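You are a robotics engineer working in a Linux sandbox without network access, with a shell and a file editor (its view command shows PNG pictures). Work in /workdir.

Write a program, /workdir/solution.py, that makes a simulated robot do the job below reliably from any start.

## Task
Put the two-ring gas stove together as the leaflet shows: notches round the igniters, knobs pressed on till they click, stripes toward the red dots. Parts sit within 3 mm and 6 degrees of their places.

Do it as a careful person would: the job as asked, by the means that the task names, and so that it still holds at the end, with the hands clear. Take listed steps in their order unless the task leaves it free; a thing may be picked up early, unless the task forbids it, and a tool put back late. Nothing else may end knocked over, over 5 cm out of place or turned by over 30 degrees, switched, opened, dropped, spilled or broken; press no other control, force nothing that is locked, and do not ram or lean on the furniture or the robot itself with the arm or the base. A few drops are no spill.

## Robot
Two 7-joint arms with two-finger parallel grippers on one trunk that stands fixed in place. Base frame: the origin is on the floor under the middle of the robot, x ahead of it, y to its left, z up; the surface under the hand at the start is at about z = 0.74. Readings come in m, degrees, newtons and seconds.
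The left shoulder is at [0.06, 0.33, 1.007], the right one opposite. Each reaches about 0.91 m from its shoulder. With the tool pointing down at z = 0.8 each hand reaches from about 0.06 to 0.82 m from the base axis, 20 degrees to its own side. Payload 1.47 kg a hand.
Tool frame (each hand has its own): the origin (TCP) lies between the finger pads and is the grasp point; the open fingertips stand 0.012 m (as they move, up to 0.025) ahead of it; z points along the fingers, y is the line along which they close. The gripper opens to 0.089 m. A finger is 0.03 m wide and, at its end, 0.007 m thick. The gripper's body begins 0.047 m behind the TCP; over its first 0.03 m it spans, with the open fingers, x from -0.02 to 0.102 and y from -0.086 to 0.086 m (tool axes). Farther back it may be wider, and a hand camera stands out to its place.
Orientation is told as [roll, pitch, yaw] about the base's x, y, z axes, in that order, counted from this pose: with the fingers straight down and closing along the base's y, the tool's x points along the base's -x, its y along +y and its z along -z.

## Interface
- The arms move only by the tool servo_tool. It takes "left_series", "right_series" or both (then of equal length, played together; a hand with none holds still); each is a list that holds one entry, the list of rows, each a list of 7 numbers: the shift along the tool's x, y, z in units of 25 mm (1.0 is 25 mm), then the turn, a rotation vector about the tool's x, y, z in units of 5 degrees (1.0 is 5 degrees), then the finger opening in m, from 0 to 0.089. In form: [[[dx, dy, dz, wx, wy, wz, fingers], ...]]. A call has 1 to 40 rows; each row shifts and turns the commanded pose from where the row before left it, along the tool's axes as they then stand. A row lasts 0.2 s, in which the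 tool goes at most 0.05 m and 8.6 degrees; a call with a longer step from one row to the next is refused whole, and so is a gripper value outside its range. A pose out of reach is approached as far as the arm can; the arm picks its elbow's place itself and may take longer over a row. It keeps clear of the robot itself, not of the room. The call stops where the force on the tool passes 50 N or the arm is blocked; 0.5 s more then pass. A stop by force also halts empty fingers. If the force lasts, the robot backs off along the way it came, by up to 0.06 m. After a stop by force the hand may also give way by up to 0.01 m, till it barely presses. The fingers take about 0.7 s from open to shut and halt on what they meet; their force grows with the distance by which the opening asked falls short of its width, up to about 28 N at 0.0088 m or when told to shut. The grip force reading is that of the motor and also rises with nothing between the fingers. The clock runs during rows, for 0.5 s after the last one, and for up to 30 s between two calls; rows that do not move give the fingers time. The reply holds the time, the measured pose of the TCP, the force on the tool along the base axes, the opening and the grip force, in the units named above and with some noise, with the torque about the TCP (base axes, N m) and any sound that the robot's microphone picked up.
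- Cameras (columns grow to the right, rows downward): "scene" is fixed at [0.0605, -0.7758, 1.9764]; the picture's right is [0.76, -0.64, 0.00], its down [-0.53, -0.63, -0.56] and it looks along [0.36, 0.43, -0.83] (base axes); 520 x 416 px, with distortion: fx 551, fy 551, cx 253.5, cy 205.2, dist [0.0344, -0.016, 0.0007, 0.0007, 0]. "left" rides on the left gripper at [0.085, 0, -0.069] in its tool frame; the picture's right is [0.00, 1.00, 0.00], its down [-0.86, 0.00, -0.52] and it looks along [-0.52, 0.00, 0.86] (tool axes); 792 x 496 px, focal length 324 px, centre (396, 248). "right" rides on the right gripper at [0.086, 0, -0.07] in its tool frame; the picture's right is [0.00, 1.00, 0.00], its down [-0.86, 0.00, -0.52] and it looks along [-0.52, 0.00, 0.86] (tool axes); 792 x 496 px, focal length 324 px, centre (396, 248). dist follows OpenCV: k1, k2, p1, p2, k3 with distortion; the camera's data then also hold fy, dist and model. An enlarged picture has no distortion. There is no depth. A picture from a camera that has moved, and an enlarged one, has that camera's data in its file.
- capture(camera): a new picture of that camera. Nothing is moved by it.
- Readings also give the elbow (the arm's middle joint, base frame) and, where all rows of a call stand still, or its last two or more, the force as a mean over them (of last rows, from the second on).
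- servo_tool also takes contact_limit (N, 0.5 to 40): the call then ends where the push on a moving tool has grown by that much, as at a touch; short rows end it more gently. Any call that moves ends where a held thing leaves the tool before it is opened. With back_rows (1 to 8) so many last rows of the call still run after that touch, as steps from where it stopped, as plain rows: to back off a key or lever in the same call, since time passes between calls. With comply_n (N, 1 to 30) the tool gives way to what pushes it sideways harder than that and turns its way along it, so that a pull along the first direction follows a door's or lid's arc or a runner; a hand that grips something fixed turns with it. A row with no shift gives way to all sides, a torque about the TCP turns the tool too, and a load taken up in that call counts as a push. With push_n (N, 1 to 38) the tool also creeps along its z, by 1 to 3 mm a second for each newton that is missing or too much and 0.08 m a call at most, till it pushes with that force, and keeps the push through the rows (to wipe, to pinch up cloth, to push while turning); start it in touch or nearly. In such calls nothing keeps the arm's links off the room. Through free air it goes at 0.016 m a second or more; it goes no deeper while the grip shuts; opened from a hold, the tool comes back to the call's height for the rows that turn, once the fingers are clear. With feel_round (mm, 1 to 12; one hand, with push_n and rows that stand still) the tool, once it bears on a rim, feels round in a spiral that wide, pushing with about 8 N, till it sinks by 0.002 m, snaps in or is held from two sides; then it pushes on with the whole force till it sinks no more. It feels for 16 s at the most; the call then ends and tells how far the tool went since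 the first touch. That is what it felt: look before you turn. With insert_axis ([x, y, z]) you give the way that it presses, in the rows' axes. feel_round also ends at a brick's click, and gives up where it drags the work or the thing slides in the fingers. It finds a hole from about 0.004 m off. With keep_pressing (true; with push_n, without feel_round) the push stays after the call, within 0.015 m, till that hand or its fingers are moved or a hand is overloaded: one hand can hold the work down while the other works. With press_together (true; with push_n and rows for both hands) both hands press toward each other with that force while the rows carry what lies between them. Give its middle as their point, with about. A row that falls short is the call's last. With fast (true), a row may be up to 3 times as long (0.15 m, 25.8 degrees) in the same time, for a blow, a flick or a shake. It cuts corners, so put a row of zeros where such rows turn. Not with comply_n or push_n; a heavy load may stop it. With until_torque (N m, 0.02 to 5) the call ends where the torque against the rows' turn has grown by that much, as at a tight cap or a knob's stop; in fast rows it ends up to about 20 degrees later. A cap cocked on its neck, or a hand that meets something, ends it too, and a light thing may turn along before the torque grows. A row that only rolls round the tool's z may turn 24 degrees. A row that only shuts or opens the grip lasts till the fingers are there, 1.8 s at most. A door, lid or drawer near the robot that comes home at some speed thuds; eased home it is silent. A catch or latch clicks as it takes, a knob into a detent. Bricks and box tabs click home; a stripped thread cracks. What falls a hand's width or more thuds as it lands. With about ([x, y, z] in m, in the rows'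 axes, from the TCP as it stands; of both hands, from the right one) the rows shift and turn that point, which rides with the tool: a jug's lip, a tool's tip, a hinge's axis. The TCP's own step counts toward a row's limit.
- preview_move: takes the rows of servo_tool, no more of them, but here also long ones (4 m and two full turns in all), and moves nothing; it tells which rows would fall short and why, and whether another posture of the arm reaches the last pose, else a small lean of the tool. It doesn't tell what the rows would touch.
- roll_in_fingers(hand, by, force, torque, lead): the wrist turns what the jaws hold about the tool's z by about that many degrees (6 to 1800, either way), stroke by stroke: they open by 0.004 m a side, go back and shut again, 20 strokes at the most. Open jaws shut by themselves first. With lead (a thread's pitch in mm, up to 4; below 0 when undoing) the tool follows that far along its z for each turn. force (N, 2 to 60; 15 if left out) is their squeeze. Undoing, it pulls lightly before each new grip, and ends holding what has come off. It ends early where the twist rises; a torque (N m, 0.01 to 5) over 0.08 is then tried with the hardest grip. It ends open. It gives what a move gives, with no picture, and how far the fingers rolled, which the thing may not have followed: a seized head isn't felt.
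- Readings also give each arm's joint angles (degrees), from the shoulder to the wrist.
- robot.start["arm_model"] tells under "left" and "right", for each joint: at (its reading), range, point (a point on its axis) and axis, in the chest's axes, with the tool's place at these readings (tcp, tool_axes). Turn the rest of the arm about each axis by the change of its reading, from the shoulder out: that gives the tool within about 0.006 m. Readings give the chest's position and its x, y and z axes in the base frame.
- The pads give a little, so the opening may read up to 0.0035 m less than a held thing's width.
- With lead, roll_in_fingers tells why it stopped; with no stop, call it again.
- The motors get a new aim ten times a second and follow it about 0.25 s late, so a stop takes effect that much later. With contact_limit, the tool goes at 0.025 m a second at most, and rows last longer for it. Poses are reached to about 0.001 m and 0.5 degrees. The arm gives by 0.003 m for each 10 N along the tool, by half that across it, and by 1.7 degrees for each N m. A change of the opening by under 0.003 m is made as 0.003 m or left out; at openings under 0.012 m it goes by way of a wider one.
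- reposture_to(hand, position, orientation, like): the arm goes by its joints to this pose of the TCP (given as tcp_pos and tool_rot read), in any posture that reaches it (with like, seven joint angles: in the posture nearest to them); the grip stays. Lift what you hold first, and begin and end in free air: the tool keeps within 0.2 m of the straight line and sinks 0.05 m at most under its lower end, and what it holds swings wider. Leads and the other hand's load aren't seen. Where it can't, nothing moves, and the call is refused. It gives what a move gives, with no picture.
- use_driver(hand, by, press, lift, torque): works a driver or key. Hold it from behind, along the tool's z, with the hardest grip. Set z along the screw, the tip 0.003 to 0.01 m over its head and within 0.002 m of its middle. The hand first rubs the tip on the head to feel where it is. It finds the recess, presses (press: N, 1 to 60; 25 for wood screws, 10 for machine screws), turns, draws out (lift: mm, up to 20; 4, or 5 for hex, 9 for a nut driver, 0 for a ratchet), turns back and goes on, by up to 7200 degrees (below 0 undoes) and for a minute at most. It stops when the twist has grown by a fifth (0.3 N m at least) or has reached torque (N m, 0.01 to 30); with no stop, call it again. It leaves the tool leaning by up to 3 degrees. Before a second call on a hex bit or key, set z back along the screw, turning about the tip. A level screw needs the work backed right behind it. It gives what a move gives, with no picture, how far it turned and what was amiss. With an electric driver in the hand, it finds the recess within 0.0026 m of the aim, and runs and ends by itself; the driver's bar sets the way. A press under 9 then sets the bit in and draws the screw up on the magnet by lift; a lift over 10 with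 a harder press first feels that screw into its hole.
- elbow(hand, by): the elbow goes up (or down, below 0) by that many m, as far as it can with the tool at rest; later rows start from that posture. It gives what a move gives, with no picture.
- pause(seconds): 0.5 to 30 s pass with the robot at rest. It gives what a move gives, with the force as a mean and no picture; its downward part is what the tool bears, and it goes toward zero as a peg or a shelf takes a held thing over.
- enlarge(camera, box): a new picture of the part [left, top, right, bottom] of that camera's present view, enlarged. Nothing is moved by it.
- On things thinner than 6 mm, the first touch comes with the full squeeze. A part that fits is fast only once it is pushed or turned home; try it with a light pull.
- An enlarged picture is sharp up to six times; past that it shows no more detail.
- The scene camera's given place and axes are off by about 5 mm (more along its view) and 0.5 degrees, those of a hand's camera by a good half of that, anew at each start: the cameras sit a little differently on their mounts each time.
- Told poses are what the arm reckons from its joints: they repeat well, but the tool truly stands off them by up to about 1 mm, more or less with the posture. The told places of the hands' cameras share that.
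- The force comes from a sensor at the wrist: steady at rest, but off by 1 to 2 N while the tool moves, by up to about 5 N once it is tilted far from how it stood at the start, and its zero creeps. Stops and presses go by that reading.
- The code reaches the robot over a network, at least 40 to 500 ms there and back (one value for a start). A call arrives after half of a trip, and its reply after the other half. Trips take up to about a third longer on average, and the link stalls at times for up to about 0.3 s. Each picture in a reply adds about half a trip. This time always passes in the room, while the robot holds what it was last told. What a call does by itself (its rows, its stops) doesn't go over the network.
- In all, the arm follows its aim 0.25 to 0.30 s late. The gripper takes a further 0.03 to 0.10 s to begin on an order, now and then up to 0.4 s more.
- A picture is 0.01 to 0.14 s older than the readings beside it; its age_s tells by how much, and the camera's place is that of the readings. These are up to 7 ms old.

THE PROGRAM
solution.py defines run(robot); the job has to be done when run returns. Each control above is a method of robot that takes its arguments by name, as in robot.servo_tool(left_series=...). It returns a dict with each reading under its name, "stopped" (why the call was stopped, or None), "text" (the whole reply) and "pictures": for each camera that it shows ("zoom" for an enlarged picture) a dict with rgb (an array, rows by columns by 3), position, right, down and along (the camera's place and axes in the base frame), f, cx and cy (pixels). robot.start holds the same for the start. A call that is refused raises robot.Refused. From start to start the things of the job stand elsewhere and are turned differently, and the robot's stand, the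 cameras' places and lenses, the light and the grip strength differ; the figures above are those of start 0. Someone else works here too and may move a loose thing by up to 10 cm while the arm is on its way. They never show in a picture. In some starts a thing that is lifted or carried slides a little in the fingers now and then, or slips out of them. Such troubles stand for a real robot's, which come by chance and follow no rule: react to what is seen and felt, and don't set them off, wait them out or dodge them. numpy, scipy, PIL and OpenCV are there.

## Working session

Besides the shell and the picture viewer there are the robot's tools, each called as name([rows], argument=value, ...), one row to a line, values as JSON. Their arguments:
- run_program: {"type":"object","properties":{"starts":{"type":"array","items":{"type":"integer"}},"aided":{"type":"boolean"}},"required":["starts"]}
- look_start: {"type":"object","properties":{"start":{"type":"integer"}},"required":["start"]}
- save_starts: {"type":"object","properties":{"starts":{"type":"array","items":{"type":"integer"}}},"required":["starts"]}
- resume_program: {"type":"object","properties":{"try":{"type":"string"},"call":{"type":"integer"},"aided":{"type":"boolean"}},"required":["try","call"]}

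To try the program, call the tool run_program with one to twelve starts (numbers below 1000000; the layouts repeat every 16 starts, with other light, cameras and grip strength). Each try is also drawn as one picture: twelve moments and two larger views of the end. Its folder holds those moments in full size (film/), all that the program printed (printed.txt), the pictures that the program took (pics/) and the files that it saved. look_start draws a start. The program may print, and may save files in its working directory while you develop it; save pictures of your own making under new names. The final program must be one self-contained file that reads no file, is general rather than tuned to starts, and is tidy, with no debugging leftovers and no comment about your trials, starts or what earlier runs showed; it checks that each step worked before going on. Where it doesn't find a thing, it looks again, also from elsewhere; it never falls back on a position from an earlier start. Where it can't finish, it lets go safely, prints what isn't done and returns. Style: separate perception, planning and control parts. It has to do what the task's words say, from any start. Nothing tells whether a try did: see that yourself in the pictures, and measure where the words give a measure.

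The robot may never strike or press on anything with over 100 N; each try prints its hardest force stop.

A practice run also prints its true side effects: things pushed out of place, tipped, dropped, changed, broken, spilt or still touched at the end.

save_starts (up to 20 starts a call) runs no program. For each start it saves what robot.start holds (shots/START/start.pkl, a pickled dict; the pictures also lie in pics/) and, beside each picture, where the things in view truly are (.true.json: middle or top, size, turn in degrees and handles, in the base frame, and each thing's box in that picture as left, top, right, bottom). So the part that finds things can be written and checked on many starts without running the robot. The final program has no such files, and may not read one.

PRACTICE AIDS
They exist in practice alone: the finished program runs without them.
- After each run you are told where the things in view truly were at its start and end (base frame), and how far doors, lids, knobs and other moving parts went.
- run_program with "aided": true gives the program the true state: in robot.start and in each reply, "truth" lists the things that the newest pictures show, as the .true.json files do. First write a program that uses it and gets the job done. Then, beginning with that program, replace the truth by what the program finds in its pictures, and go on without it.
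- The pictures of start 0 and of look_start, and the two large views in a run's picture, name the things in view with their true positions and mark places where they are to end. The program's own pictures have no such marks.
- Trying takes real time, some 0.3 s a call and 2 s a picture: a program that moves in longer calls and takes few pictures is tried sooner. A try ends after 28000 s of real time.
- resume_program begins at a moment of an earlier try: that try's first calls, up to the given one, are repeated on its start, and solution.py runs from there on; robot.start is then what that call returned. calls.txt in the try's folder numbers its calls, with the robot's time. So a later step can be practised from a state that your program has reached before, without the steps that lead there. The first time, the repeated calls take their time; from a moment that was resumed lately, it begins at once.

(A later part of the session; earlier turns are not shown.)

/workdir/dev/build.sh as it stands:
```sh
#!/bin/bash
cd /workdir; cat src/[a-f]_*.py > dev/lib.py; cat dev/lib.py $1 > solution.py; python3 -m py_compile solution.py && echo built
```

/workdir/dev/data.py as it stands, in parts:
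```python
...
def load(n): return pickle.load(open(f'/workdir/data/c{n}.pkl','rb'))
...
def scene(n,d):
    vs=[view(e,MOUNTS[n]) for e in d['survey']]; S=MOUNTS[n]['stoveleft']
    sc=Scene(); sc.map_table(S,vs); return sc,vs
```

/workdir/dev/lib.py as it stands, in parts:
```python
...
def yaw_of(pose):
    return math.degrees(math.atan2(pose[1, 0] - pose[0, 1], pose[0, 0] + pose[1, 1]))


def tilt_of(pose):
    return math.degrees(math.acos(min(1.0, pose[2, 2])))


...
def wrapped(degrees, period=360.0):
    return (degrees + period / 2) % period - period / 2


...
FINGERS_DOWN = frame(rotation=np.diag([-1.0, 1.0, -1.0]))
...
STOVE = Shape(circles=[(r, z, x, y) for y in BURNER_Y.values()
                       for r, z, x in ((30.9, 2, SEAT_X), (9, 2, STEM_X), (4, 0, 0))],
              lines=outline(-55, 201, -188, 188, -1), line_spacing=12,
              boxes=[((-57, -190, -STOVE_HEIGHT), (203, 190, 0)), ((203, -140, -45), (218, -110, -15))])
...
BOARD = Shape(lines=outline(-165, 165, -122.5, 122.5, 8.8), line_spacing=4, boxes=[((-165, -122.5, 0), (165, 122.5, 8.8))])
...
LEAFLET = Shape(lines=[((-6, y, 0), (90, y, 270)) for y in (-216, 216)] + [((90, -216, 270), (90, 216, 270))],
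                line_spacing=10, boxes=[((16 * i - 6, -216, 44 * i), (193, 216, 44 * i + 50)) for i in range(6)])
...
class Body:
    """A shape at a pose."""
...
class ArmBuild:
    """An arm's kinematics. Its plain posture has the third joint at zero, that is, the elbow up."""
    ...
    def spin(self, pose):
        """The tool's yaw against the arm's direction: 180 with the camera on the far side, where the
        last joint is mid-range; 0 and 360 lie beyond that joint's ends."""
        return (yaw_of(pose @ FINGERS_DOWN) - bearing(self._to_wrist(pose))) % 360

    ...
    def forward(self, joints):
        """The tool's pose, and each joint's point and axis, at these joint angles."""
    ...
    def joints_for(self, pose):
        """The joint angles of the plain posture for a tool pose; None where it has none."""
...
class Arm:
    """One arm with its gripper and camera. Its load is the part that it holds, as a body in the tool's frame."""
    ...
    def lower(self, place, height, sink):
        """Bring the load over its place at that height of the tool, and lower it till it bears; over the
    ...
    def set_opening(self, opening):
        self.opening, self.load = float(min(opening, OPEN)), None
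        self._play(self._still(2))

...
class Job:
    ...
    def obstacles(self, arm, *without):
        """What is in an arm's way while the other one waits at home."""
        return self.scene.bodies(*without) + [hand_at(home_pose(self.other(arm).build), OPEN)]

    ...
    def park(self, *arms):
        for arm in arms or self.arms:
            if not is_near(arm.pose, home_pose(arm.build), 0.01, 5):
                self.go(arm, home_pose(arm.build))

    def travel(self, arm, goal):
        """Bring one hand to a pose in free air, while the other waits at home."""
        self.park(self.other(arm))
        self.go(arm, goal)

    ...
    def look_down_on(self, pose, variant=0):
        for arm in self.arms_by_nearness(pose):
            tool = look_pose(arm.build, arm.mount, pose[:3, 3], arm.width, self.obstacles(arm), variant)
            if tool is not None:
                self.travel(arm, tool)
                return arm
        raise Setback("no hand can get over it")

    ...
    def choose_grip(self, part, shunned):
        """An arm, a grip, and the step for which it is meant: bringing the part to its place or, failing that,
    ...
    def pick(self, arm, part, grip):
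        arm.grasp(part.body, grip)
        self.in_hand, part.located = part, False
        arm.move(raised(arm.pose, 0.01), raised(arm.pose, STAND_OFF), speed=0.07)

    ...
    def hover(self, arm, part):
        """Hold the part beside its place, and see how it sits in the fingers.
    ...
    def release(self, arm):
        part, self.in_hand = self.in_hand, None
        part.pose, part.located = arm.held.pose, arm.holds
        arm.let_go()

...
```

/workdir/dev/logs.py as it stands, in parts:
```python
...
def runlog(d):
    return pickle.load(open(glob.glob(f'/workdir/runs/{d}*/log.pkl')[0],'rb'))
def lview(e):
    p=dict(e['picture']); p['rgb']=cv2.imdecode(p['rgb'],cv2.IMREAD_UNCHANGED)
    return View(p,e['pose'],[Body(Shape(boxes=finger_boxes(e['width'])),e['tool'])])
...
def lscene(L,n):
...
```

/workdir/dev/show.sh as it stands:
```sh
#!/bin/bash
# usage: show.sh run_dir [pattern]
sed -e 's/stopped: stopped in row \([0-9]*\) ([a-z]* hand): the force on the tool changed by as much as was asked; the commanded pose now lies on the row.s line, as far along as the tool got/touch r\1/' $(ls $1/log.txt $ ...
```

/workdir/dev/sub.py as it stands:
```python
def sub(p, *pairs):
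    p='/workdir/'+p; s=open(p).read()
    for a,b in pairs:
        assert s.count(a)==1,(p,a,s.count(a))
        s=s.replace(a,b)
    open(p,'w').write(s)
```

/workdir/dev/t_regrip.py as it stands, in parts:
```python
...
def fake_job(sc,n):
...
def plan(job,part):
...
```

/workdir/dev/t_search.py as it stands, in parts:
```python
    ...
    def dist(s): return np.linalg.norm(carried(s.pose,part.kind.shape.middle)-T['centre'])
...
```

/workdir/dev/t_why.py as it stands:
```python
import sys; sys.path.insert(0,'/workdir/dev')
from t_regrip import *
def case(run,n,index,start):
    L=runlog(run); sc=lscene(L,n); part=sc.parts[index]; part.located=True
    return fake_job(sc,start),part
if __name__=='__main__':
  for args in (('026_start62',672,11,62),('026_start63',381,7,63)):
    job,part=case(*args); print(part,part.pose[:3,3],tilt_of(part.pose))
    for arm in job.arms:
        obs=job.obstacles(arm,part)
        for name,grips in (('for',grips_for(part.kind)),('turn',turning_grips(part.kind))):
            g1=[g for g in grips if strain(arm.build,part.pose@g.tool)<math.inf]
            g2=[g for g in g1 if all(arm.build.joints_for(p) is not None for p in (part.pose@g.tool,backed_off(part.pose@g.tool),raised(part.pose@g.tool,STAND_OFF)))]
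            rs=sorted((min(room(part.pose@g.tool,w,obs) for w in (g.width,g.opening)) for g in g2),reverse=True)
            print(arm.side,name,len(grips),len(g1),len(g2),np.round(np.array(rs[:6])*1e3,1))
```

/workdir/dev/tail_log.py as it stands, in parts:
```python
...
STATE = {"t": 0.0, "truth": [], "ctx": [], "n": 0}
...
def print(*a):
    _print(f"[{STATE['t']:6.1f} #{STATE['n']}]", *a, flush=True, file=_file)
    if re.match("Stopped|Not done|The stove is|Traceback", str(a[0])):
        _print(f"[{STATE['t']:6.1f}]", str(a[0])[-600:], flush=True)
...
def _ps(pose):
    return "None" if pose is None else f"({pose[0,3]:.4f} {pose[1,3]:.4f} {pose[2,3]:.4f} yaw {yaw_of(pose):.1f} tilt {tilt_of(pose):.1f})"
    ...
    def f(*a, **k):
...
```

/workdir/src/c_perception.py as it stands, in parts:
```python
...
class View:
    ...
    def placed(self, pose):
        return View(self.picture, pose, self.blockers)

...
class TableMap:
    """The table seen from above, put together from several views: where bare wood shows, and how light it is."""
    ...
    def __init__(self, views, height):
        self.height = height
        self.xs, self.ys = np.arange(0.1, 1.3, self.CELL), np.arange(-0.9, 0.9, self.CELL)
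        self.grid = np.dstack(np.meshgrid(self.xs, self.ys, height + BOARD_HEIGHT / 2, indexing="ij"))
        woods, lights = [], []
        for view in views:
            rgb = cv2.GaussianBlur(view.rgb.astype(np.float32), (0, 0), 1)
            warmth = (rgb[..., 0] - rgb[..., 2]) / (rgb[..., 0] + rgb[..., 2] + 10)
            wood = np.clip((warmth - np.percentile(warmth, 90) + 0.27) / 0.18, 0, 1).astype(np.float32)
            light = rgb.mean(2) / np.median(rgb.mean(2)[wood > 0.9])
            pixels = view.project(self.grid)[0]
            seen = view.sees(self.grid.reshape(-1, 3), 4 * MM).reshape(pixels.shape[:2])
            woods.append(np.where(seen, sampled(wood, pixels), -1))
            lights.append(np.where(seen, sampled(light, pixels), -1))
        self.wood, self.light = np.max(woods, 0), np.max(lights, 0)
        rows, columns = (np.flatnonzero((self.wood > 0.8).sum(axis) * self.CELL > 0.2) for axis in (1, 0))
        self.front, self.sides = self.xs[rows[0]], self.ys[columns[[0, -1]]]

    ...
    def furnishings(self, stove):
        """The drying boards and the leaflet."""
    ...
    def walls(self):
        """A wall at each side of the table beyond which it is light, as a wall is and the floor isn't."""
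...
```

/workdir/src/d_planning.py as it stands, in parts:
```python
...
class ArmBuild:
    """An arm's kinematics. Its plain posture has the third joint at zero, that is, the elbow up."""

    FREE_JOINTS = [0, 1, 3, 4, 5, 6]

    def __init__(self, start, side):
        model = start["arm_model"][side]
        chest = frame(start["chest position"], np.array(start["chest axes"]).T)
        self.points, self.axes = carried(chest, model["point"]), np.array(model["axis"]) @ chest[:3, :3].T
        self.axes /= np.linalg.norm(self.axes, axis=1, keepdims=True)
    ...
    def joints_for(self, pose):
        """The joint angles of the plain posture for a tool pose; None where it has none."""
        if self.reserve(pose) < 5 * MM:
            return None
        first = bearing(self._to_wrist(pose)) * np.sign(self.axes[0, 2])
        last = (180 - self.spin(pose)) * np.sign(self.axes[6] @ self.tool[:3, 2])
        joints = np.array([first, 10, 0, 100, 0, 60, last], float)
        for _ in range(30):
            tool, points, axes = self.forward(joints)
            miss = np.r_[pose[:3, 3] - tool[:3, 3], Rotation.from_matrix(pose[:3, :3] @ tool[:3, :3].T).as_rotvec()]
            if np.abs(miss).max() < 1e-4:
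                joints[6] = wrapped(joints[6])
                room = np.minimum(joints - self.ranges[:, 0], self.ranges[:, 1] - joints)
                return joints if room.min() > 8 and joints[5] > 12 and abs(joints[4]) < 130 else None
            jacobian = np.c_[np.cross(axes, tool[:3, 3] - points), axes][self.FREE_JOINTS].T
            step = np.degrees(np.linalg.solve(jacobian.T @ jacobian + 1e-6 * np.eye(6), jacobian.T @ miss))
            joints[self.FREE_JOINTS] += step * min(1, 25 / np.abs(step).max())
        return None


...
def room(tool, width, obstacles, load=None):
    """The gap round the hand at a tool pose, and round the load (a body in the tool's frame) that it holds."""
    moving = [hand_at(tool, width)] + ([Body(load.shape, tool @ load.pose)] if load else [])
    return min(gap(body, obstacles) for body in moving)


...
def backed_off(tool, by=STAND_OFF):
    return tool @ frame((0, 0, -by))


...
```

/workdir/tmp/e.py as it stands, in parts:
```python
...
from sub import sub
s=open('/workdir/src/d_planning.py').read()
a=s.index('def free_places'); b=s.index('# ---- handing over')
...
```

View /workdir/v.png

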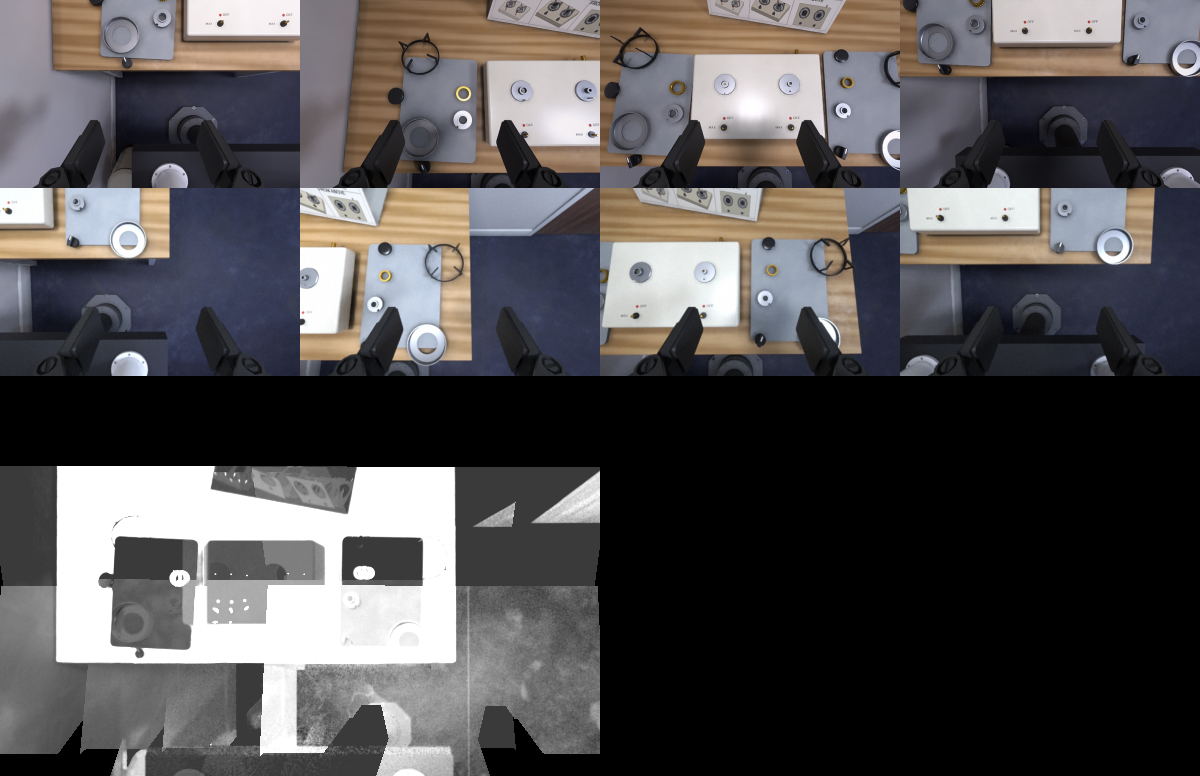

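```bash
cd /workdir && export OMP_NUM_THREADS=1 OPENBLAS_NUM_THREADS=1 && python3 - <<'EOF'
import sys,glob; sys.path.insert(0,'/workdir/dev')
from logs import *
for d in sorted(glob.glob('runs/0*/log.pkl')):
    L=pickle.load(open(d,'rb'))
    if 'scenes' not in L or d.startswith('runs/027'): continue
    vs=[lview(e) for e in L['views'][:8]]
    out=[]
    for v in vs:
        rgb=cv2.GaussianBlur(v.rgb.astype(np.float32),(0,0),1); w=(rgb[...,0]-rgb[...,2])/(rgb[...,0]+rgb[...,2]+10)
        out.append(np.percentile(w,[90,97]))
    out=np.array(out)
    print(d[5:16],' '.join(f'{a:.2f}' for a in out[:,0]),'|',' '.join(f'{a:.2f}' for a in out[:,1]),'front',round(L['scenes'][0]['front'],3))
EOF
```

```text
015_start34 0.24 0.31 0.32 0.26 0.24 0.32 0.34 0.26 | 0.30 0.34 0.35 0.32 0.32 0.36 0.37 0.32 front 0.442
015_start35 0.21 0.29 0.31 0.24 0.19 0.26 0.29 0.20 | 0.28 0.32 0.33 0.30 0.28 0.30 0.33 0.27 front 0.394
015_start36 0.27 0.30 0.31 0.28 0.22 0.29 0.30 0.26 | 0.31 0.33 0.34 0.33 0.27 0.32 0.33 0.31 front 0.298
015_start37 0.29 0.36 0.36 0.27 0.19 0.34 0.34 0.27 | 0.37 0.39 0.39 0.34 0.34 0.38 0.37 0.34 front 0.391
015_start38 0.27 0.34 0.34 0.26 0.20 0.31 0.33 0.26 | 0.33 0.37 0.37 0.32 0.30 0.35 0.36 0.31 front 0.439
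015_start39 0.20 0.28 0.29 0.21 0.21 0.28 0.30 0.22 | 0.26 0.30 0.32 0.28 0.29 0.32 0.34 0.28 front 0.442
018_start40 0.20 0.28 0.28 0.18 0.09 0.27 0.28 0.21 | 0.27 0.32 0.32 0.26 0.26 0.31 0.32 0.28 front 0.175
018_start41 0.27 0.33 0.34 0.30 0.27 0.33 0.33 0.29 | 0.32 0.35 0.36 0.34 0.33 0.37 0.37 0.34 front 0.298
018_start42 0.34 0.37 0.37 0.34 0.27 0.33 0.32 0.27 | 0.38 0.40 0.40 0.39 0.32 0.36 0.36 0.34 front 0.298
018_start43 0.25 0.31 0.32 0.26 0.23 0.30 0.32 0.23 | 0.30 0.33 0.34 0.32 0.31 0.33 0.35 0.30 front 0.346
018_start44 0.27 0.34 0.34 0.26 0.26 0.33 0.34 0.27 | 0.34 0.36 0.37 0.32 0.33 0.37 0.38 0.33 front 0.394
018_start45 0.20 0.28 0.29 0.22 0.24 0.30 0.32 0.24 | 0.27 0.31 0.32 0.29 0.31 0.34 0.35 0.30 front 0.397
018_start46 0.33 0.38 0.39 0.32 0.25 0.33 0.34 0.27 | 0.39 0.41 0.42 0.39 0.33 0.36 0.37 0.33 front 0.346
018_start47 0.28 0.35 0.34 0.26 0.09 0.29 0.31 0.24 | 0.34 0.38 0.38 0.32 0.29 0.33 0.35 0.30 front 0.169
019_start48 0.25 0.32 0.33 0.27 0.23 0.29 0.30 0.23 | 0.32 0.35 0.36 0.33 0.29 0.32 0.34 0.29 front 0.394
019_start49 0.23 0.30 0.31 0.25 0.40 0.47 0.48 0.41 | 0.30 0.32 0.33 0.31 0.48 0.51 0.51 0.47 front 0.391
019_start50 0.24 0.31 0.32 0.26 0.19 0.28 0.30 0.22 | 0.30 0.34 0.35 0.32 0.28 0.32 0.33 0.29 front 0.439
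019_start51 0.22 0.30 0.31 0.24 0.20 0.28 0.29 0.21 | 0.29 0.32 0.33 0.31 0.28 0.31 0.33 0.28 front 0.394
020_start52 0.22 0.26 0.27 0.24 0.25 0.31 0.32 0.28 | 0.27 0.29 0.30 0.28 0.30 0.34 0.35 0.33 front 0.298
020_start53 0.23 0.30 0.29 0.20 0.08 0.25 0.25 0.17 | 0.30 0.33 0.33 0.28 0.25 0.29 0.29 0.25 front 0.178
020_start54 0.18 0.24 0.25 0.16 0.13 0.25 0.26 0.19 | 0.24 0.27 0.28 0.24 0.25 0.29 0.29 0.25 front 0.442
020_start55 0.29 0.36 0.37 0.31 0.24 0.32 0.33 0.24 | 0.35 0.39 0.40 0.37 0.32 0.35 0.37 0.31 front 0.442
020_start56 0.20 0.27 0.27 0.17 0.12 0.30 0.30 0.23 | 0.26 0.30 0.31 0.25 0.30 0.34 0.34 0.30 front 0.175
021_start48 0.25 0.32 0.33 0.27 0.23 0.29 0.30 0.23 | 0.32 0.35 0.36 0.33 0.29 0.32 0.34 0.29 front 0.394
025_start57 0.32 0.37 0.38 0.33 0.28 0.33 0.33 0.30 | 0.36 0.39 0.40 0.38 0.34 0.37 0.38 0.34 front 0.295
025_start58 0.26 0.30 0.30 0.24 0.25 0.31 0.30 0.25 | 0.32 0.33 0.33 0.30 0.30 0.34 0.33 0.31 front 0.298
025_start59 0.21 0.27 0.28 0.23 0.20 0.25 0.27 0.20 | 0.26 0.29 0.31 0.29 0.27 0.29 0.31 0.26 front 0.346
025_start60 0.19 0.26 0.27 0.17 0.17 0.23 0.26 0.18 | 0.26 0.29 0.30 0.25 0.24 0.27 0.29 0.24 front 0.394
026_start61 0.23 0.30 0.32 0.25 0.23 0.29 0.31 0.23 | 0.30 0.33 0.34 0.31 0.30 0.33 0.35 0.29 front 0.394
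026_start62 0.33 0.38 0.39 0.33 0.23 0.30 0.31 0.24 | 0.39 0.41 0.42 0.39 0.30 0.34 0.34 0.30 front 0.346
026_start63 0.20 0.27 0.27 0.18 0.03 0.21 0.24 0.16 | 0.26 0.30 0.30 0.25 0.21 0.25 0.27 0.22 front 0.154
026_start64 0.28 0.35 0.36 0.31 0.22 0.29 0.30 0.22 | 0.35 0.38 0.39 0.36 0.30 0.32 0.34 0.29 front 0.394
```

```bash
cd /workdir && export OMP_NUM_THREADS=1 OPENBLAS_NUM_THREADS=1 && python3 - <<'EOF'
import sys; sys.path.insert(0,'dev')
from sub import sub
sub('src/c_perception.py',
("wood = np.clip((warmth - np.percentile(warmth, 90) + 0.27) / 0.18, 0, 1).astype(np.float32)","wood = np.clip((warmth - np.percentile(warmth, 98) + 0.3) / 0.18, 0, 1).astype(np.float32)"),
('''        rows, columns = (np.flatnonzero((self.wood > 0.8).sum(axis) * self.CELL > 0.2) for axis in (1, 0))
''','''        _, patches, sizes, _ = cv2.connectedComponentsWithStats((self.wood > 0.8).astype(np.uint8))
        top = patches == 1 + sizes[1:, cv2.CC_STAT_AREA].argmax()
        rows, columns = (np.flatnonzero(top.sum(axis) * self.CELL > 0.2) for axis in (1, 0))
'''))
EOF
dev/build.sh; cat > dev/t_tablemap.py <<'EOF'
import sys,glob; sys.path.insert(0,'/workdir/dev')
from logs import *
from multiprocessing import Pool
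def one(d):
    cv2.setNumThreads(1)
    L=pickle.load(open(d,'rb'))
    if 'scenes' not in L or 'runs/027' in d or len(L['views'])<25: return ''
    s=L['scenes'][0]; last={e['side']:e['mount'] for e in L['views']}
    vs=[lview(e).placed(e['tool']@last[e['side']]) for e in L['views'][:8]]
    tm=TableMap(vs,s['height']); F=tm.furnishings(Body(STOVE,s['stove']))
    T={tuple(t['centre']):t for e in L['views'] for t in e['truth'] if 'board' in t['name']}
    out=f"{d[14:25]} front {(tm.front-s['stove'][0,3])*1e3:.0f} sides {((tm.sides-s['stove'][1,3])*1e3).round()} walls {len(tm.walls())} "
    for b in F:
        if b.shape is BOARD and T:
            t=min(T.values(),key=lambda t:math.dist(t['centre'][:2],b.pose[:2,3])); out+=f" board {((b.pose[:2,3]-t['centre'][:2])*1e3).round()} {wrapped(yaw_of(b.pose)-t['yaw']-90,180):.1f}"
        elif b.shape is LEAFLET:
            o=[p for k,p in s['furnishings'] if not k]; out+=f" leaflet {((b.pose-o[0])[:2,3]*1e3).round() if o else 'new'} {yaw_of(b.pose)-(yaw_of(o[0]) if o else 0):.1f}"
    return out+f" n={len(F)}"
if __name__=='__main__':
    with Pool(2) as p:
        for l in p.map(one,sorted(glob.glob('/workdir/runs/0*/log.pkl')),1):
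            if l: print(l)
EOF
python3 dev/t_tablemap.py
```

```text
built
015_start34 front -156 sides [-567.  627.] walls 1  board [ 1. -3.] 0.0 board [-1.  1.] -1.0 leaflet [0. 0.] 0.0 n=3
015_start35 front -151 sides [-566.  628.] walls 1  board [1. 0.] 0.5 board [0. 2.] 0.0 leaflet [0. 0.] 0.0 n=3
015_start36 front -197 sides [-615.  579.] walls 1  board [ 1. -1.] 0.0 board [ 0. -1.] 0.0 leaflet [0. 0.] 0.0 n=3
015_start37 front -154 sides [-568.  626.] walls 1  board [1. 0.] 0.0 board [1. 1.] 0.5 leaflet [0. 0.] 0.0 n=3
015_start38 front -156 sides [-569.  625.] walls 1  board [1. 0.] 0.5 board [0. 0.] -0.5 leaflet [0. 0.] 0.0 n=3
015_start39 front -152 sides [-567.  627.] walls 1  board [0. 0.] 0.5 board [ 2. -1.] 0.5 leaflet [0. 0.] 0.0 n=3
018_start40 front -147 sides [-570.  624.] walls 1  board [ 2. -1.] 1.0 board [ 1. -1.] 0.0 leaflet [0. 0.] 0.0 n=3
018_start41 front -151 sides [-567.  630.] walls 1  board [2. 2.] 1.0 board [ 0. -2.] 0.0 leaflet [ 0. -3.] 0.0 n=3
018_start42 front -150 sides [-566.  628.] walls 1  board [-1.  0.] 0.0 board [-1.  2.] 0.0 leaflet [0. 0.] 0.0 n=3
018_start43 front -152 sides [-565.  629.] walls 1  board [ 0. -2.] 0.0 board [0. 0.] 0.0 leaflet [0. 0.] 0.0 n=3
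018_start44 front -154 sides [-567.  627.] walls 1  board [-1.  2.] 0.0 board [2. 1.] 0.5 leaflet [0. 0.] 0.0 n=3
018_start45 front -152 sides [-567.  630.] walls 1  board [ 3. -2.] -0.5 board [2. 2.] 0.0 leaflet [0. 0.] 0.0 n=3
018_start46 front -151 sides [-566.  625.] walls 1  board [0. 0.] 0.0 board [0. 1.] -0.5 leaflet [0. 0.] 0.0 n=3
018_start47 front -156 sides [-568.  626.] walls 1  board [ 2. -1.] 1.0 board [ 0. -1.] 0.0 leaflet [0. 0.] 0.0 n=3
019_start48 front -154 sides [-565.  629.] walls 1  board [ 1. -2.] 0.0 board [-1.  1.] -0.5 leaflet [0. 0.] 0.0 n=3
019_start49 front -156 sides [-567.  630.] walls 1  board [ 0. -1.] 0.0 board [-2.  1.] 0.0 leaflet [0. 0.] 0.0 n=3
019_start50 front -156 sides [-567.  627.] walls 1  board [ 2. -1.] 0.0 board [1. 1.] 0.0 leaflet [0. 0.] 0.0 n=3
019_start51 front -154 sides [-565.  629.] walls 1  board [1. 0.] 0.5 board [ 0. -1.] 0.0 leaflet [0. 0.] 0.0 n=3
020_start52 front -197 sides [-615.  579.] walls 1  board [ 1. -1.] 0.0 board [ 0. -1.] -0.5 leaflet [0. 0.] 0.0 n=3
020_start53 front -151 sides [-569.  625.] walls 1  board [1. 0.] 0.0 board [1. 1.] 0.5 leaflet [0. 0.] 0.0 n=3
020_start54 front -156 sides [-568.  626.] walls 1  board [1. 0.] 0.0 board [0. 0.] -0.5 leaflet [0. 0.] 0.0 n=3
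020_start55 front -153 sides [-567.  627.] walls 1  board [0. 0.] 0.5 board [ 2. -1.] 0.5 leaflet [0. 0.] 0.0 n=3
020_start56 front -147 sides [-569.  625.] walls 1  board [ 2. -1.] 0.5 board [ 1. -1.] 0.0 leaflet [0. 0.] 0.0 n=3
021_start48 front -154 sides [-565.  629.] walls 1  board [ 1. -2.] 0.0 board [-1.  1.] -0.5 leaflet [0. 0.] 0.0 n=3
025_start57 front -150 sides [-567.  627.] walls 1  board [-1. -1.] 1.0 board [0. 1.] 0.0 leaflet [0. 0.] 0.0 n=3
025_start58 front -149 sides [-566.  625.] walls 1  board [-1.  0.] 0.0 board [-1.  2.] 0.0 leaflet [0. 0.] 0.0 n=3
025_start59 front -153 sides [-565.  629.] walls 1  board [ 0. -2.] 0.0 board [0. 0.] 0.0 leaflet [0. 0.] 0.0 n=3
025_start60 front -154 sides [-567.  627.] walls 1  board [-1.  2.] 0.0 board [ 2. -2.] 0.5 leaflet [0. 0.] -0.5 n=3
026_start61 front -151 sides [-567.  627.] walls 1  board [ 3. -1.] -0.5 board [ 2. -1.] 0.5 leaflet [ 0. -3.] 0.0 n=3
026_start62 front -152 sides [-566.  628.] walls 1  board [0. 0.] 0.0 board [0. 1.] -0.5 leaflet [0. 0.] 0.0 n=3
026_start63 front -156 sides [-568.  626.] walls 1  board [-1. -1.] 0.0 board [ 0. -1.] 0.0 leaflet [0. 0.] 0.0 n=3
026_start64 front -154 sides [-565.  629.] walls 1  board [1. 1.] 0.0 board [-1.  1.] -0.5 leaflet [0. 0.] 0.0 n=3
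```

```bash
cd /workdir && export OMP_NUM_THREADS=1 OPENBLAS_NUM_THREADS=1 && cat > dev/t_why4.py <<'EOF'
import sys; sys.path.insert(0,'/workdir/dev')
from t_why import *
job,part=case('026_start63',381,7,63)
for a in job.arms:
    def rp(p,a=a,f=a.reposture):
        f(p); print(a.side,p[:3,3].round(3),'tilt',round(tilt_of(p@FINGERS_DOWN)),'spin',round(a.build.spin(p)),a.joints.round(), a.build.forward(a.joints)[1][[3,5]].round(2).tolist())
    a.reposture=rp
print(job.scene.table_map.front, job.arms[1].build.ranges)
print(plan(job,part))
EOF
python3 dev/t_why4.py; ls runs/027_start63/ runs/027_start63/film
```

```text
0.15400000000000005 [[-175.  175.]
 [-116.  118.]
 [-175.  175.]
 [  -3.  181.]
 [-175.  175.]
 [ -95.  178.]
 [-175.  175.]]
right [ 0.76 -0.17  0.82] tilt 42 spin 261 [   3.   53.    0.   71.   51.   56. -108.] [[0.32, -0.32, 1.14], [0.65, -0.3, 1.02]]
right [ 0.77 -0.12  0.87] tilt 42 spin 257 [   7.   52.    0.   65.   49.   58. -100.] [[0.32, -0.3, 1.15], [0.66, -0.26, 1.06]]
right [ 0.43 -0.    0.84] tilt 42 spin 148 [  41.    7.    0.  139. -107.   17.  122.] [[0.13, -0.27, 1.29], [0.32, -0.1, 1.05]]
right [ 0.33 -0.36  1.06] tilt 15 spin 188 [ -8. -55.   0. 148.   2.  73.  -8.] [[-0.15, -0.3, 1.22], [0.19, -0.35, 1.28]]
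set_aside r g1.0 room 0.7 tool tilt 42 z 0.77 legs 8 17+1s
runs/027_start63/:
calls.txt
film
film.png
log.pkl
log.txt
pics
printed.txt
solution.py

runs/027_start63/film:
00_0s.png
01_39s.png
02_65s.png
03_131s.png
04_182s.png
05_231s.png
06_338s.png
07_425s.png
08_585s.png
09_818s.png
10_931s.png
11_1059s.png
```

```bash
cd /workdir && cat > /tmp/x.py <<'EOF'
_rep0 = Arm.reposture
def _rep(self, pose, like=None):
    j0, j1 = np.array(self.joints), self.build.joints_for(pose)
    P = np.array([self.build.forward(j)[0][:3, 3] for j in np.linspace(j0, j1, 21)])
    d = (pose - self.pose)[:3, 3]; d /= np.linalg.norm(d) + 1e-9; off = P - self.pose[:3, 3]; off -= np.outer(off @ d, d)
    print("   REP", self.side, _ps(pose @ FINGERS_DOWN), j0, "->", j1.round(), "sag", round(min(P[0, 2], P[-1, 2]) - P[:, 2].min(), 3), "off", np.linalg.norm(off, axis=1).max().round(3))
    t = STATE["t"]
    try:
        _rep0(self, pose, like)
    finally:
        print("       got", _ps(self.pose @ FINGERS_DOWN), self.joints, "in", round(STATE["t"] - t, 1))
Arm.reposture = _rep
_pd0 = Arm.push_down
def _pd(self, by, *a, **k):
    raise ValueError("end of test")
Arm.push_down = _pd
EOF
dev/build.sh "dev/tail_log.py /tmp/resume.py /tmp/x.py"
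```

```text
built
```

resume_program(try="026_start63", call=379, aided=true)

```text
start 63: the program ran to its end; ended at 718 s after 33 calls; force stops 0; side effects: stove cover r is still touched; picture: runs/028_start63/film.png
truly, at the start (base frame, m): two-ring gas stove middle [0.676, 0.1, 0.778], turned -90.0 degrees; drip dish middle [0.557, 0.493, 0.755], turned -93.0 degrees; large burner head middle [0.61, 0.36, 0.757], turned -128.0 degrees; large flame ring middle [0.692, 0.356, 0.754], turned -93.0 degrees; large burner lid middle [0.686, 0.575, 0.75], turned 61.0 degrees; round pan support middle [0.821, 0.499, 0.77], turned -161.0 degrees; drip dish middle [0.501, -0.332, 0.755], turned 43.0 degrees; small burner head middle [0.619, -0.169, 0.757], turned -56.0 degrees; small flame ring middle [0.708, -0.194, 0.754], turned 48.0 degrees; small burner lid middle [0.801, -0.185, 0.753], turned 173.0 degrees; round pan support middle [0.753, -0.386, 0.77], turned 5.0 degrees; stove knob middle [0.468, 0.476, 0.753], turned -66.0 degrees; stove knob middle [0.495, -0.152, 0.762], turned -111.0 degrees; grey drying board middle [0.653, -0.248, 0.744], turned -91.0 degrees
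truly, at the end (base frame, m): two-ring gas stove middle [0.676, 0.1, 0.778], turned -90.0 degrees; drip dish middle [0.695, 0.193, 0.802], turned -124.0 degrees; large burner head middle [0.696, 0.193, 0.808], turned -90.0 degrees; large flame ring middle [0.696, 0.193, 0.817], turned -168.0 degrees; large burner lid middle [0.697, 0.193, 0.823], turned 1.0 degrees; round pan support middle [0.821, 0.499, 0.77], turned -161.0 degrees; drip dish middle [0.696, 0.007, 0.802], turned 140.0 degrees; small burner head middle [0.696, 0.007, 0.808], turned -90.0 degrees; small flame ring middle [0.696, 0.008, 0.817], turned 62.0 degrees; small burner lid middle [0.434, -0.006, 0.825], turned 131.0 degrees; round pan support middle [0.753, -0.386, 0.77], turned 5.0 degrees; stove knob middle [0.468, 0.476, 0.753], turned -66.0 degrees; stove knob middle [0.495, -0.152, 0.762], turned -111.0 degrees; grey drying board middle [0.653, -0.248, 0.744], turned -91.0 degrees
[ 717.6] 5, in assemble
    self.fit(part, after_trouble)
    ~~~~~~~~^^^^^^^^^^^^^^^^^^^^^
  File "solution.py", line 2019, in _try
    return _try0(self, part, *a)
  File "solution.py", line 1863, in fit
    self.free_hands()
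    ~~~~~~~~~~~~~~~^^
  File "solution.py", line 1981, in f
    r = f0(*a, **k)
  File "solution.py", line 1853, in free_hands
    arm.push_down(arm.pose[2, 3] - self.scene.table_map.height, speed=0.015)
    ~~~~~~~~~~~~~^^^^^^^^^^^^^^^^^^^^^^^^^^^^^^^^^^^^^^^^^^^^^^^^^^^^^^^^^^^
  File "solution.py", line 2070, in _pd
    raise ValueError("end of test")
ValueError: end of test
```

```bash
cd /workdir && W=260 dev/show.sh runs/028_start63 "REP|got|Trouble|aside"
```

```text
[   0.0 #0]    REP right (0.7396 -0.1053 0.9238 yaw 156.6 tilt 10.0) [  -5.6   32.9    1.5  108.3   88.7   47.1 -132.3] -> [20. 50.  0. 53. -7. 70. 46.] sag 0.0 off 0.045
[ 635.4 #1]        got (0.7394 -0.1051 0.9241 yaw 156.5 tilt 10.2) [20.9, 49.8, -0.9, 52.7, -6.8, 70.4, 45.8] in 635.4
[ 637.5 #4]    REP right (0.6507 -0.0668 0.8710 yaw 156.6 tilt 46.0) [20.9 49.8 -0.9 52.8 -6.8 70.3 45.8] -> [ 32.  29.   0. 104. -69.  39. 109.] sag 0.0 off 0.021
[ 639.7 #5]        got (0.6507 -0.0669 0.8712 yaw 156.4 tilt 46.3) [33.3, 28.8, -1.3, 104.5, -68.9, 39.1, 109.4] in 2.2
[ 640.7 #7]    REP right (0.6849 -0.2458 0.9600 yaw -123.4 tilt 58.0) [ 33.2  28.9  -1.2 104.4 -68.7  39.1 109.2] -> [  -5.   19.    0.  109.   77.   50. -115.] sag 0.024 off 0.087
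[ 646.4 #8]        got (0.6847 -0.2456 0.9602 yaw -123.2 tilt 58.0) [-6.2, 19.0, 1.6, 108.9, 76.8, 49.3, -114.9] in 5.7
[ 646.4 #8]    REP right (0.6849 -0.2458 0.8414 yaw -123.4 tilt 58.0) [  -6.2   19.     1.6  108.9   76.8   49.3 -114.9] -> [  -4.   32.    0.  108.   88.   48. -131.] sag 0.0 off 0.003
[ 647.5 #9]        got (0.6850 -0.2457 0.8408 yaw -123.1 tilt 58.1) [-5.3, 32.0, 0.9, 108.3, 87.9, 47.7, -131.4] in 1.1
[ 648.6 #11]    REP right (0.7396 -0.1043 0.9252 yaw 156.6 tilt 10.0) [  -5.2   31.9    0.9  108.4   87.9   47.6 -131.3] -> [21. 50.  0. 52. -7. 71. 46.] sag 0.0 off 0.044
[ 662.2 #12]        got (0.7396 -0.1039 0.9252 yaw 156.8 tilt 9.8) [20.5, 50.2, -0.1, 51.7, -7.1, 71.1, 45.6] in 13.6
[ 663.2 #14]    REP right (0.6507 -0.0659 0.8725 yaw 156.6 tilt 46.0) [20.5 50.2 -0.1 51.7 -7.1 71.  45.6] -> [ 32.  29.   0. 104. -69.  40. 109.] sag 0.0 off 0.02
[ 665.5 #15]        got (0.6510 -0.0661 0.8724 yaw 156.5 tilt 46.0) [33.2, 28.8, -1.2, 104.3, -68.2, 39.1, 108.6] in 2.3
[ 666.6 #17]    REP right (0.6851 -0.2448 0.9600 yaw -123.4 tilt 58.0) [ 33.2  28.8  -1.2 104.2 -68.1  39.1 108.4] -> [  -5.   19.    0.  109.   77.   50. -115.] sag 0.025 off 0.086
[ 672.2 #18]        got (0.6855 -0.2455 0.9599 yaw -123.6 tilt 58.0) [-5.4, 19.1, 0.8, 108.7, 77.0, 49.6, -114.5] in 5.6
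[ 672.2 #18]    REP right (0.6851 -0.2448 0.8428 yaw -123.4 tilt 58.0) [  -5.4   19.1    0.8  108.7   77.    49.6 -114.5] -> [  -4.   32.    0.  108.   88.   48. -131.] sag 0.0 off 0.003
[ 673.5 #19]        got (0.6847 -0.2446 0.8421 yaw -123.2 tilt 57.9) [-5.1, 31.7, 1.0, 108.5, 87.9, 47.4, -131.1] in 1.3
[ 674.5 #21]    grip: right step set_aside cost 1.0 tilt 42 spin 257 open 0.052
[ 674.5 #21]    REP right (0.7578 -0.1677 0.8233 yaw -98.7 tilt 42.1) [  -5.1   31.6    0.9  108.5   87.8   47.3 -131. ] -> [   3.   53.    0.   70.   51.   56. -108.] sag 0.0 off 0.009
[ 695.7 #22]        got (0.7579 -0.1674 0.8225 yaw -98.7 tilt 41.9) [3.0, 53.0, -0.1, 70.2, 50.9, 56.4, -107.7] in 21.2
[ 706.9 #29]    REP right (0.7677 -0.1231 0.8700 yaw -98.9 tilt 42.2) [   5.9   54.8    1.1   64.8   48.7   56.2 -101.5] -> [   6.   52.    0.   65.   48.   58. -100.] sag 0.0 off 0.001
[ 709.1 #30]        got (0.7674 -0.1226 0.8696 yaw -98.8 tilt 42.2) [5.9, 52.4, 0.9, 64.6, 47.6, 58.2, -99.3] in 2.2
[ 709.1 #30]    REP right (0.4270 -0.0031 0.8404 yaw -158.7 tilt 42.1) [  5.9  52.4   0.9  64.6  47.6  58.2 -99.3] -> [  41.    7.    0.  139. -108.   16.  123.] sag 0.007 off 0.046
[ 709.1 #31]        got (0.7674 -0.1226 0.8696 yaw -98.8 tilt 42.2) [5.9, 52.4, 0.9, 64.6, 47.6, 58.2, -99.3] in 0.0
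[ 709.1 #31] Trouble with the small burner lid: the robot refused: it found no way there; nothing moved.
[ 710.6 #32]    REP right (0.4270 -0.0031 0.8404 yaw -158.7 tilt 42.1) [  5.7  50.6   0.7  63.7  46.6  60.2 -97.1] -> [  41.    7.    0.  139. -108.   16.  123.] sag 0.0 off 0.051
[ 717.6 #33]        got (0.4295 -0.0065 0.8451 yaw -157.9 tilt 41.3) [41.6, 16.2, 20.4, 142.0, 69.0, -32.1, -37.8] in 7.0
[ 717.6 #33] The part couldn't be set aside: the right hand didn't get where it was sent (out of reach).
```

```bash
cd /workdir && export OMP_NUM_THREADS=1 OPENBLAS_NUM_THREADS=1 && python3 - <<'EOF'
import sys,glob; sys.path.insert(0,'/workdir/dev')
from logs import *
r=pickle.load(open('/workdir/shots/13/start.pkl','rb')); B={s:ArmBuild(r,s) for s in ('left','right')}
rows=[]
for d in sorted(glob.glob('runs/02[1-6]*/log.pkl')):
    L=pickle.load(open(d,'rb'))
    for e in L['views']:
        j=B[e['side']].joints_for(e['tool'])
        if j is not None: rows.append((j[5],abs(j[4]),abs(j[6]),j[3],d[5:16],e['n'],'/'.join(e['ctx'][-2:])))
rows.sort(); print(len(rows))
for x in rows[:25]: print([round(v) if isinstance(v,float) else v for v in x])
print()
for x in sorted(rows,key=lambda x:-x[1])[:25]: print([round(v) if isinstance(v,float) else v for v in x])
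print()
for x in rows:
    if 'turn_over' in x[-1]: print([round(v) if isinstance(v,float) else v for v in x])
EOF
```

```text
1245
[15, 42, 59, 119, '025_start60', 322, 'hover/measure_load']
[15, 42, 59, 119, '025_start60', 323, 'seat/sighted_place']
[18, 11, 19, 122, '026_start61', 403, 'hover/measure_load']
[18, 11, 19, 122, '026_start61', 404, 'seat/sighted_place']
[19, 10, 13, 116, '025_start60', 331, 'small burner lid/install']
[20, 6, 9, 131, '026_start63', 543, 'search/survey']
[20, 6, 9, 130, '026_start63', 556, 'search/survey']
[20, 4, 5, 129, '026_start62', 769, 'search/survey']
[20, 0, 0, 159, '026_start64', 538, 'knob of the small burner/glance_at']
[20, 0, 0, 159, '026_start64', 539, 'knob of the small burner/glance_at']
[20, 6, 8, 129, '026_start62', 1036, 'search/survey']
[20, 0, 0, 150, '026_start64', 340, 'small burner lid/glance_at']
[20, 0, 0, 150, '026_start64', 341, 'small burner lid/glance_at']
[20, 13, 18, 129, '026_start62', 8, 'look_round']
[20, 3, 4, 121, '026_start62', 965, 'search/survey']
[20, 3, 5, 122, '026_start63', 427, 'search/survey']
[21, 6, 8, 129, '026_start62', 614, 'search/survey']
[21, 6, 8, 129, '026_start62', 627, 'search/survey']
[21, 3, 5, 122, '026_start63', 440, 'search/survey']
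[21, 3, 5, 121, '026_start62', 557, 'search/survey']
[21, 13, 18, 128, '021_start48', 21, 'look_round']
[21, 4, 5, 129, '026_start62', 756, 'search/survey']
[21, 13, 18, 129, '025_start59', 8, 'look_round']
[21, 13, 18, 129, '025_start57', 21, 'look_round']
[21, 14, 19, 129, '026_start63', 8, 'look_round']

[84, 97, 7, 113, '021_start48', 125, 'turn_over/measure_load']
[84, 97, 7, 113, '021_start48', 128, 'turn_over/measure_load']
[84, 97, 3, 113, '026_start62', 198, 'turn_over/measure_load']
[84, 97, 3, 113, '026_start62', 201, 'turn_over/measure_load']
[85, 97, 13, 113, '021_start48', 276, 'turn_over/measure_load']
[85, 97, 13, 113, '021_start48', 279, 'turn_over/measure_load']
[53, 90, 144, 136, '026_start64', 255, 'small flame ring/search']
[50, 90, 138, 124, '026_start64', 392, 'pan support of the large burner/search']
[52, 90, 143, 135, '026_start63', 116, 'drip dish of the small burner/search']
[48, 89, 132, 108, '026_start63', 592, 'small burner lid/search']
[48, 89, 132, 108, '026_start63', 379, 'small burner lid/search']
[48, 89, 132, 108, '026_start63', 409, 'small burner lid/search']
[48, 89, 132, 108, '026_start63', 602, 'small burner lid/search']
[48, 89, 132, 108, '026_start63', 399, 'small burner lid/search']
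[48, 89, 132, 108, '026_start63', 486, 'small burner lid/search']
[48, 89, 132, 108, '026_start63', 476, 'small burner lid/search']
[48, 89, 132, 108, '026_start63', 572, 'small burner lid/search']
[52, 89, 143, 134, '026_start63', 110, 'drip dish of the small burner/search']
[48, 89, 132, 108, '026_start63', 536, 'small burner lid/search']
[48, 89, 132, 108, '026_start63', 612, 'small burner lid/search']
[48, 89, 132, 108, '026_start63', 582, 'small burner lid/search']
[48, 89, 132, 108, '026_start63', 506, 'small burner lid/search']
[53, 89, 144, 138, '026_start63', 229, 'small burner head/search']
[48, 89, 132, 108, '026_start63', 456, 'small burner lid/search']
[48, 89, 132, 108, '026_start63', 466, 'small burner lid/search']

[84, 97, 7, 113, '021_start48', 125, 'turn_over/measure_load']
[84, 97, 7, 113, '021_start48', 128, 'turn_over/measure_load']
[84, 97, 3, 113, '026_start62', 198, 'turn_over/measure_load']
[84, 97, 3, 113, '026_start62', 201, 'turn_over/measure_load']
[85, 97, 13, 113, '021_start48', 276, 'turn_over/measure_load']
[85, 97, 13, 113, '021_start48', 279, 'turn_over/measure_load']
```

```bash
cd /workdir && export OMP_NUM_THREADS=1 OPENBLAS_NUM_THREADS=1 && cat > dev/t_plan.py <<'EOF'
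"""offline: plan the whole job on each layout, from the first logged scene"""
import sys,glob; sys.path.insert(0,'/workdir/dev')
from t_regrip import *
RUNS={}
for d in sorted(glob.glob('/workdir/runs/0*/log.pkl')):
    name=d.split('/')[3]
    if name[:3] in ('015','018','019','020','025','026'): RUNS[int(name.split('start')[1])%16]=name
def whole(lay):
    cv2.setNumThreads(1)
    L=runlog(RUNS[lay]); sc=lscene(L,L['scenes'][0]['n']+1); sc.table_map.front=sc.table.pose[0,3]=max(sc.table_map.front,sc.stove[0,3]-0.2)
    job=fake_job(sc,lay); out=f'{lay:2} '; t=time.time()
    for part in sc.parts:
        job.part=part
        for _ in range(3):
            try:
                job.look_down_on(part.pose)
                arm,grip,step=job.choose_grip(part,[])
                job.travel(arm,backed_off(part.pose@grip.tool)); arm.set_opening(grip.opening); job.pick(arm,part,grip)
                if step!=job.install: out+='ASIDE '; step(arm,part); continue
                place,h=job.hover(arm,part); j=arm.joints; arm.lower(place,h,0); r=room(arm.pose,arm.width,job.obstacles(arm)); job.release(arm); part.done=True
                out+=f"{arm.side[0]}{grip.cost:.1f}/{tilt_of(arm.pose@FINGERS_DOWN):.0f}/{j[5]:.0f}".ljust(11); break
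            except Setback as e:
                out+=f'[FAIL {part}: {e}] '; break
    try: job.park()
    except Setback as e: out+=f'[FAIL park {e}]'
    return out+f' legs {job.legs} {time.time()-t:.0f}s'
if __name__=='__main__':
    from multiprocessing import Pool
    with Pool(2) as p:
        for l in p.map(whole,[int(a) for a in sys.argv[1:]] or sorted(RUNS),1): print(l)
EOF
python3 dev/t_plan.py; python3 - <<'EOF'
import sys; sys.path.insert(0,'dev')
from sub import sub
sub('src/d_planning.py',
('''                return joints if room.min() > 8 and joints[5] > 12 and abs(joints[4]) < 130 else None
''','''                is_plain = abs(joints[4]) < 130 and joints[5] > 12 + abs(joints[4]) / 5
                return joints if is_plain and room.min() > 8 else None
'''),
('''Its plain posture has the third joint at zero, that is, the elbow up."""''','''Its plain posture has the elbow up (the third joint at zero) and the wrist well bent."""'''))
EOF
dev/build.sh; python3 dev/t_plan.py
```

```text
 0 l0.0/0/52  r0.0/0/49  l0.0/0/56  r0.0/0/52  l0.0/0/58  r0.0/0/54  l0.0/0/58  r0.0/0/55  l0.0/0/55  r0.0/0/53  l0.0/0/49  r0.0/0/46   legs 96 38s
 1 l0.0/0/50  r0.0/0/50  l1.1/0/53  r0.0/0/62  l0.0/0/55  r0.0/0/56  l3.3/40/15 r0.0/0/56  l0.0/0/54  r0.0/0/54  l0.0/0/47  r0.0/0/47   legs 96 23s
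 2 l0.0/0/55  r0.0/0/55  l1.1/0/59  r0.0/0/60  l0.0/0/61  r0.0/0/62  l1.3/8/48  r1.3/8/49  l0.7/8/47  r0.0/0/57  l5.7/8/44  r5.7/8/60   legs 97 19s
 3 l0.0/0/52  r0.0/0/49  l0.0/0/56  r0.0/0/52  l0.0/0/58  r0.0/0/54  l0.7/8/45  r0.6/0/55  l0.0/0/55  r0.0/0/53  l1.2/0/49  r0.0/0/51   legs 97 26s
 4 r0.0/0/48  l0.0/0/42  l0.0/0/56  r0.0/0/42  l0.0/0/58  r0.0/0/44  l1.3/8/45  r0.7/8/35  l0.0/0/55  r0.0/0/50  r0.0/0/63  l0.0/0/44   legs 96 21s
 5 l0.0/0/48  r0.0/0/55  l1.1/0/50  r1.1/0/60  l0.0/0/52  r0.0/0/62  [FAIL large burner lid: no hand can get a grip on it] r0.6/0/62  l0.0/0/51  r0.0/0/57  l0.0/0/45  r0.0/0/51   legs 91 156s
 6 l0.0/0/52  r0.0/0/58  l0.0/0/55  r0.7/8/52  l0.0/0/58  r0.7/8/54  l0.7/8/45  r1.9/16/40 l0.0/0/56  r1.3/16/37 l0.0/0/48  r0.0/0/55   legs 96 14s
 7 l0.0/0/55  r0.0/0/54  l0.7/8/47  r0.0/0/58  l0.0/0/63  r0.0/0/60  l1.3/8/49  r1.3/8/47  l0.0/0/58  r2.0/24/32 l1.3/16/33 r0.0/0/49   legs 96 13s
 8 l0.0/0/51  r0.0/0/57  l1.1/0/58  r0.7/8/50  l0.0/0/57  r0.7/8/52  [FAIL large burner lid: no hand can get a grip on it] r0.7/8/53  l1.3/16/38 r1.3/16/36 l0.0/0/47  r0.0/0/54   legs 92 124s
 9 l0.0/0/44  r0.0/0/44  l0.0/0/46  r0.0/0/46  l0.0/0/48  r0.0/0/48  l0.6/0/48  r0.0/0/49  l0.0/0/50  r0.0/0/54  l0.0/0/44  r0.0/0/46   legs 99 30s
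10 l0.0/0/43  r0.0/0/45  l0.0/0/44  r0.0/0/48  l0.0/0/47  r0.0/0/50  l0.0/0/47  r0.0/0/50  l0.0/0/50  r0.0/0/55  l0.7/8/53  r0.0/0/45   legs 99 29s
11 l0.0/0/49  r0.0/0/45  l0.0/0/57  r0.0/0/48  l0.0/0/53  r0.0/0/50  l0.6/0/54  r0.0/0/51  l0.0/0/59  r0.0/0/56  r0.7/8/66  r0.0/0/44   legs 94 37s
12 l0.0/0/49  r0.0/0/52  l0.0/0/52  r0.0/0/57  l0.0/0/54  r0.0/0/59  l0.6/0/54  r2.0/24/19 l0.0/0/53  r0.0/0/55  l1.3/16/28 r0.0/0/49   legs 97 32s
13 l0.0/0/50  r0.0/0/50  l0.0/0/53  r0.0/0/54  l0.0/0/55  r0.0/0/56  l2.7/32/17 r0.6/0/57  l0.7/8/44  r0.7/8/44  l0.0/0/47  r0.0/0/47   legs 96 24s
14 l0.0/0/45  r0.0/0/48  l0.0/0/47  r0.0/0/52  l0.0/0/50  r0.0/0/54  l0.0/0/50  r0.0/0/54  l0.0/0/51  r0.0/0/52  l0.0/0/44  r0.0/0/51   legs 97 39s
15 l0.0/0/51  r0.0/0/58  l1.1/0/56  r0.7/8/52  l0.0/0/57  r0.7/8/54  l1.3/16/32 r1.3/16/39 l2.0/24/34 r0.0/0/61  l0.0/0/48  r0.0/0/55   legs 96 12s
built
Still running in the background as job /tmp/bash_jobs.1000/b2784e293a39 (pid 7400).
```

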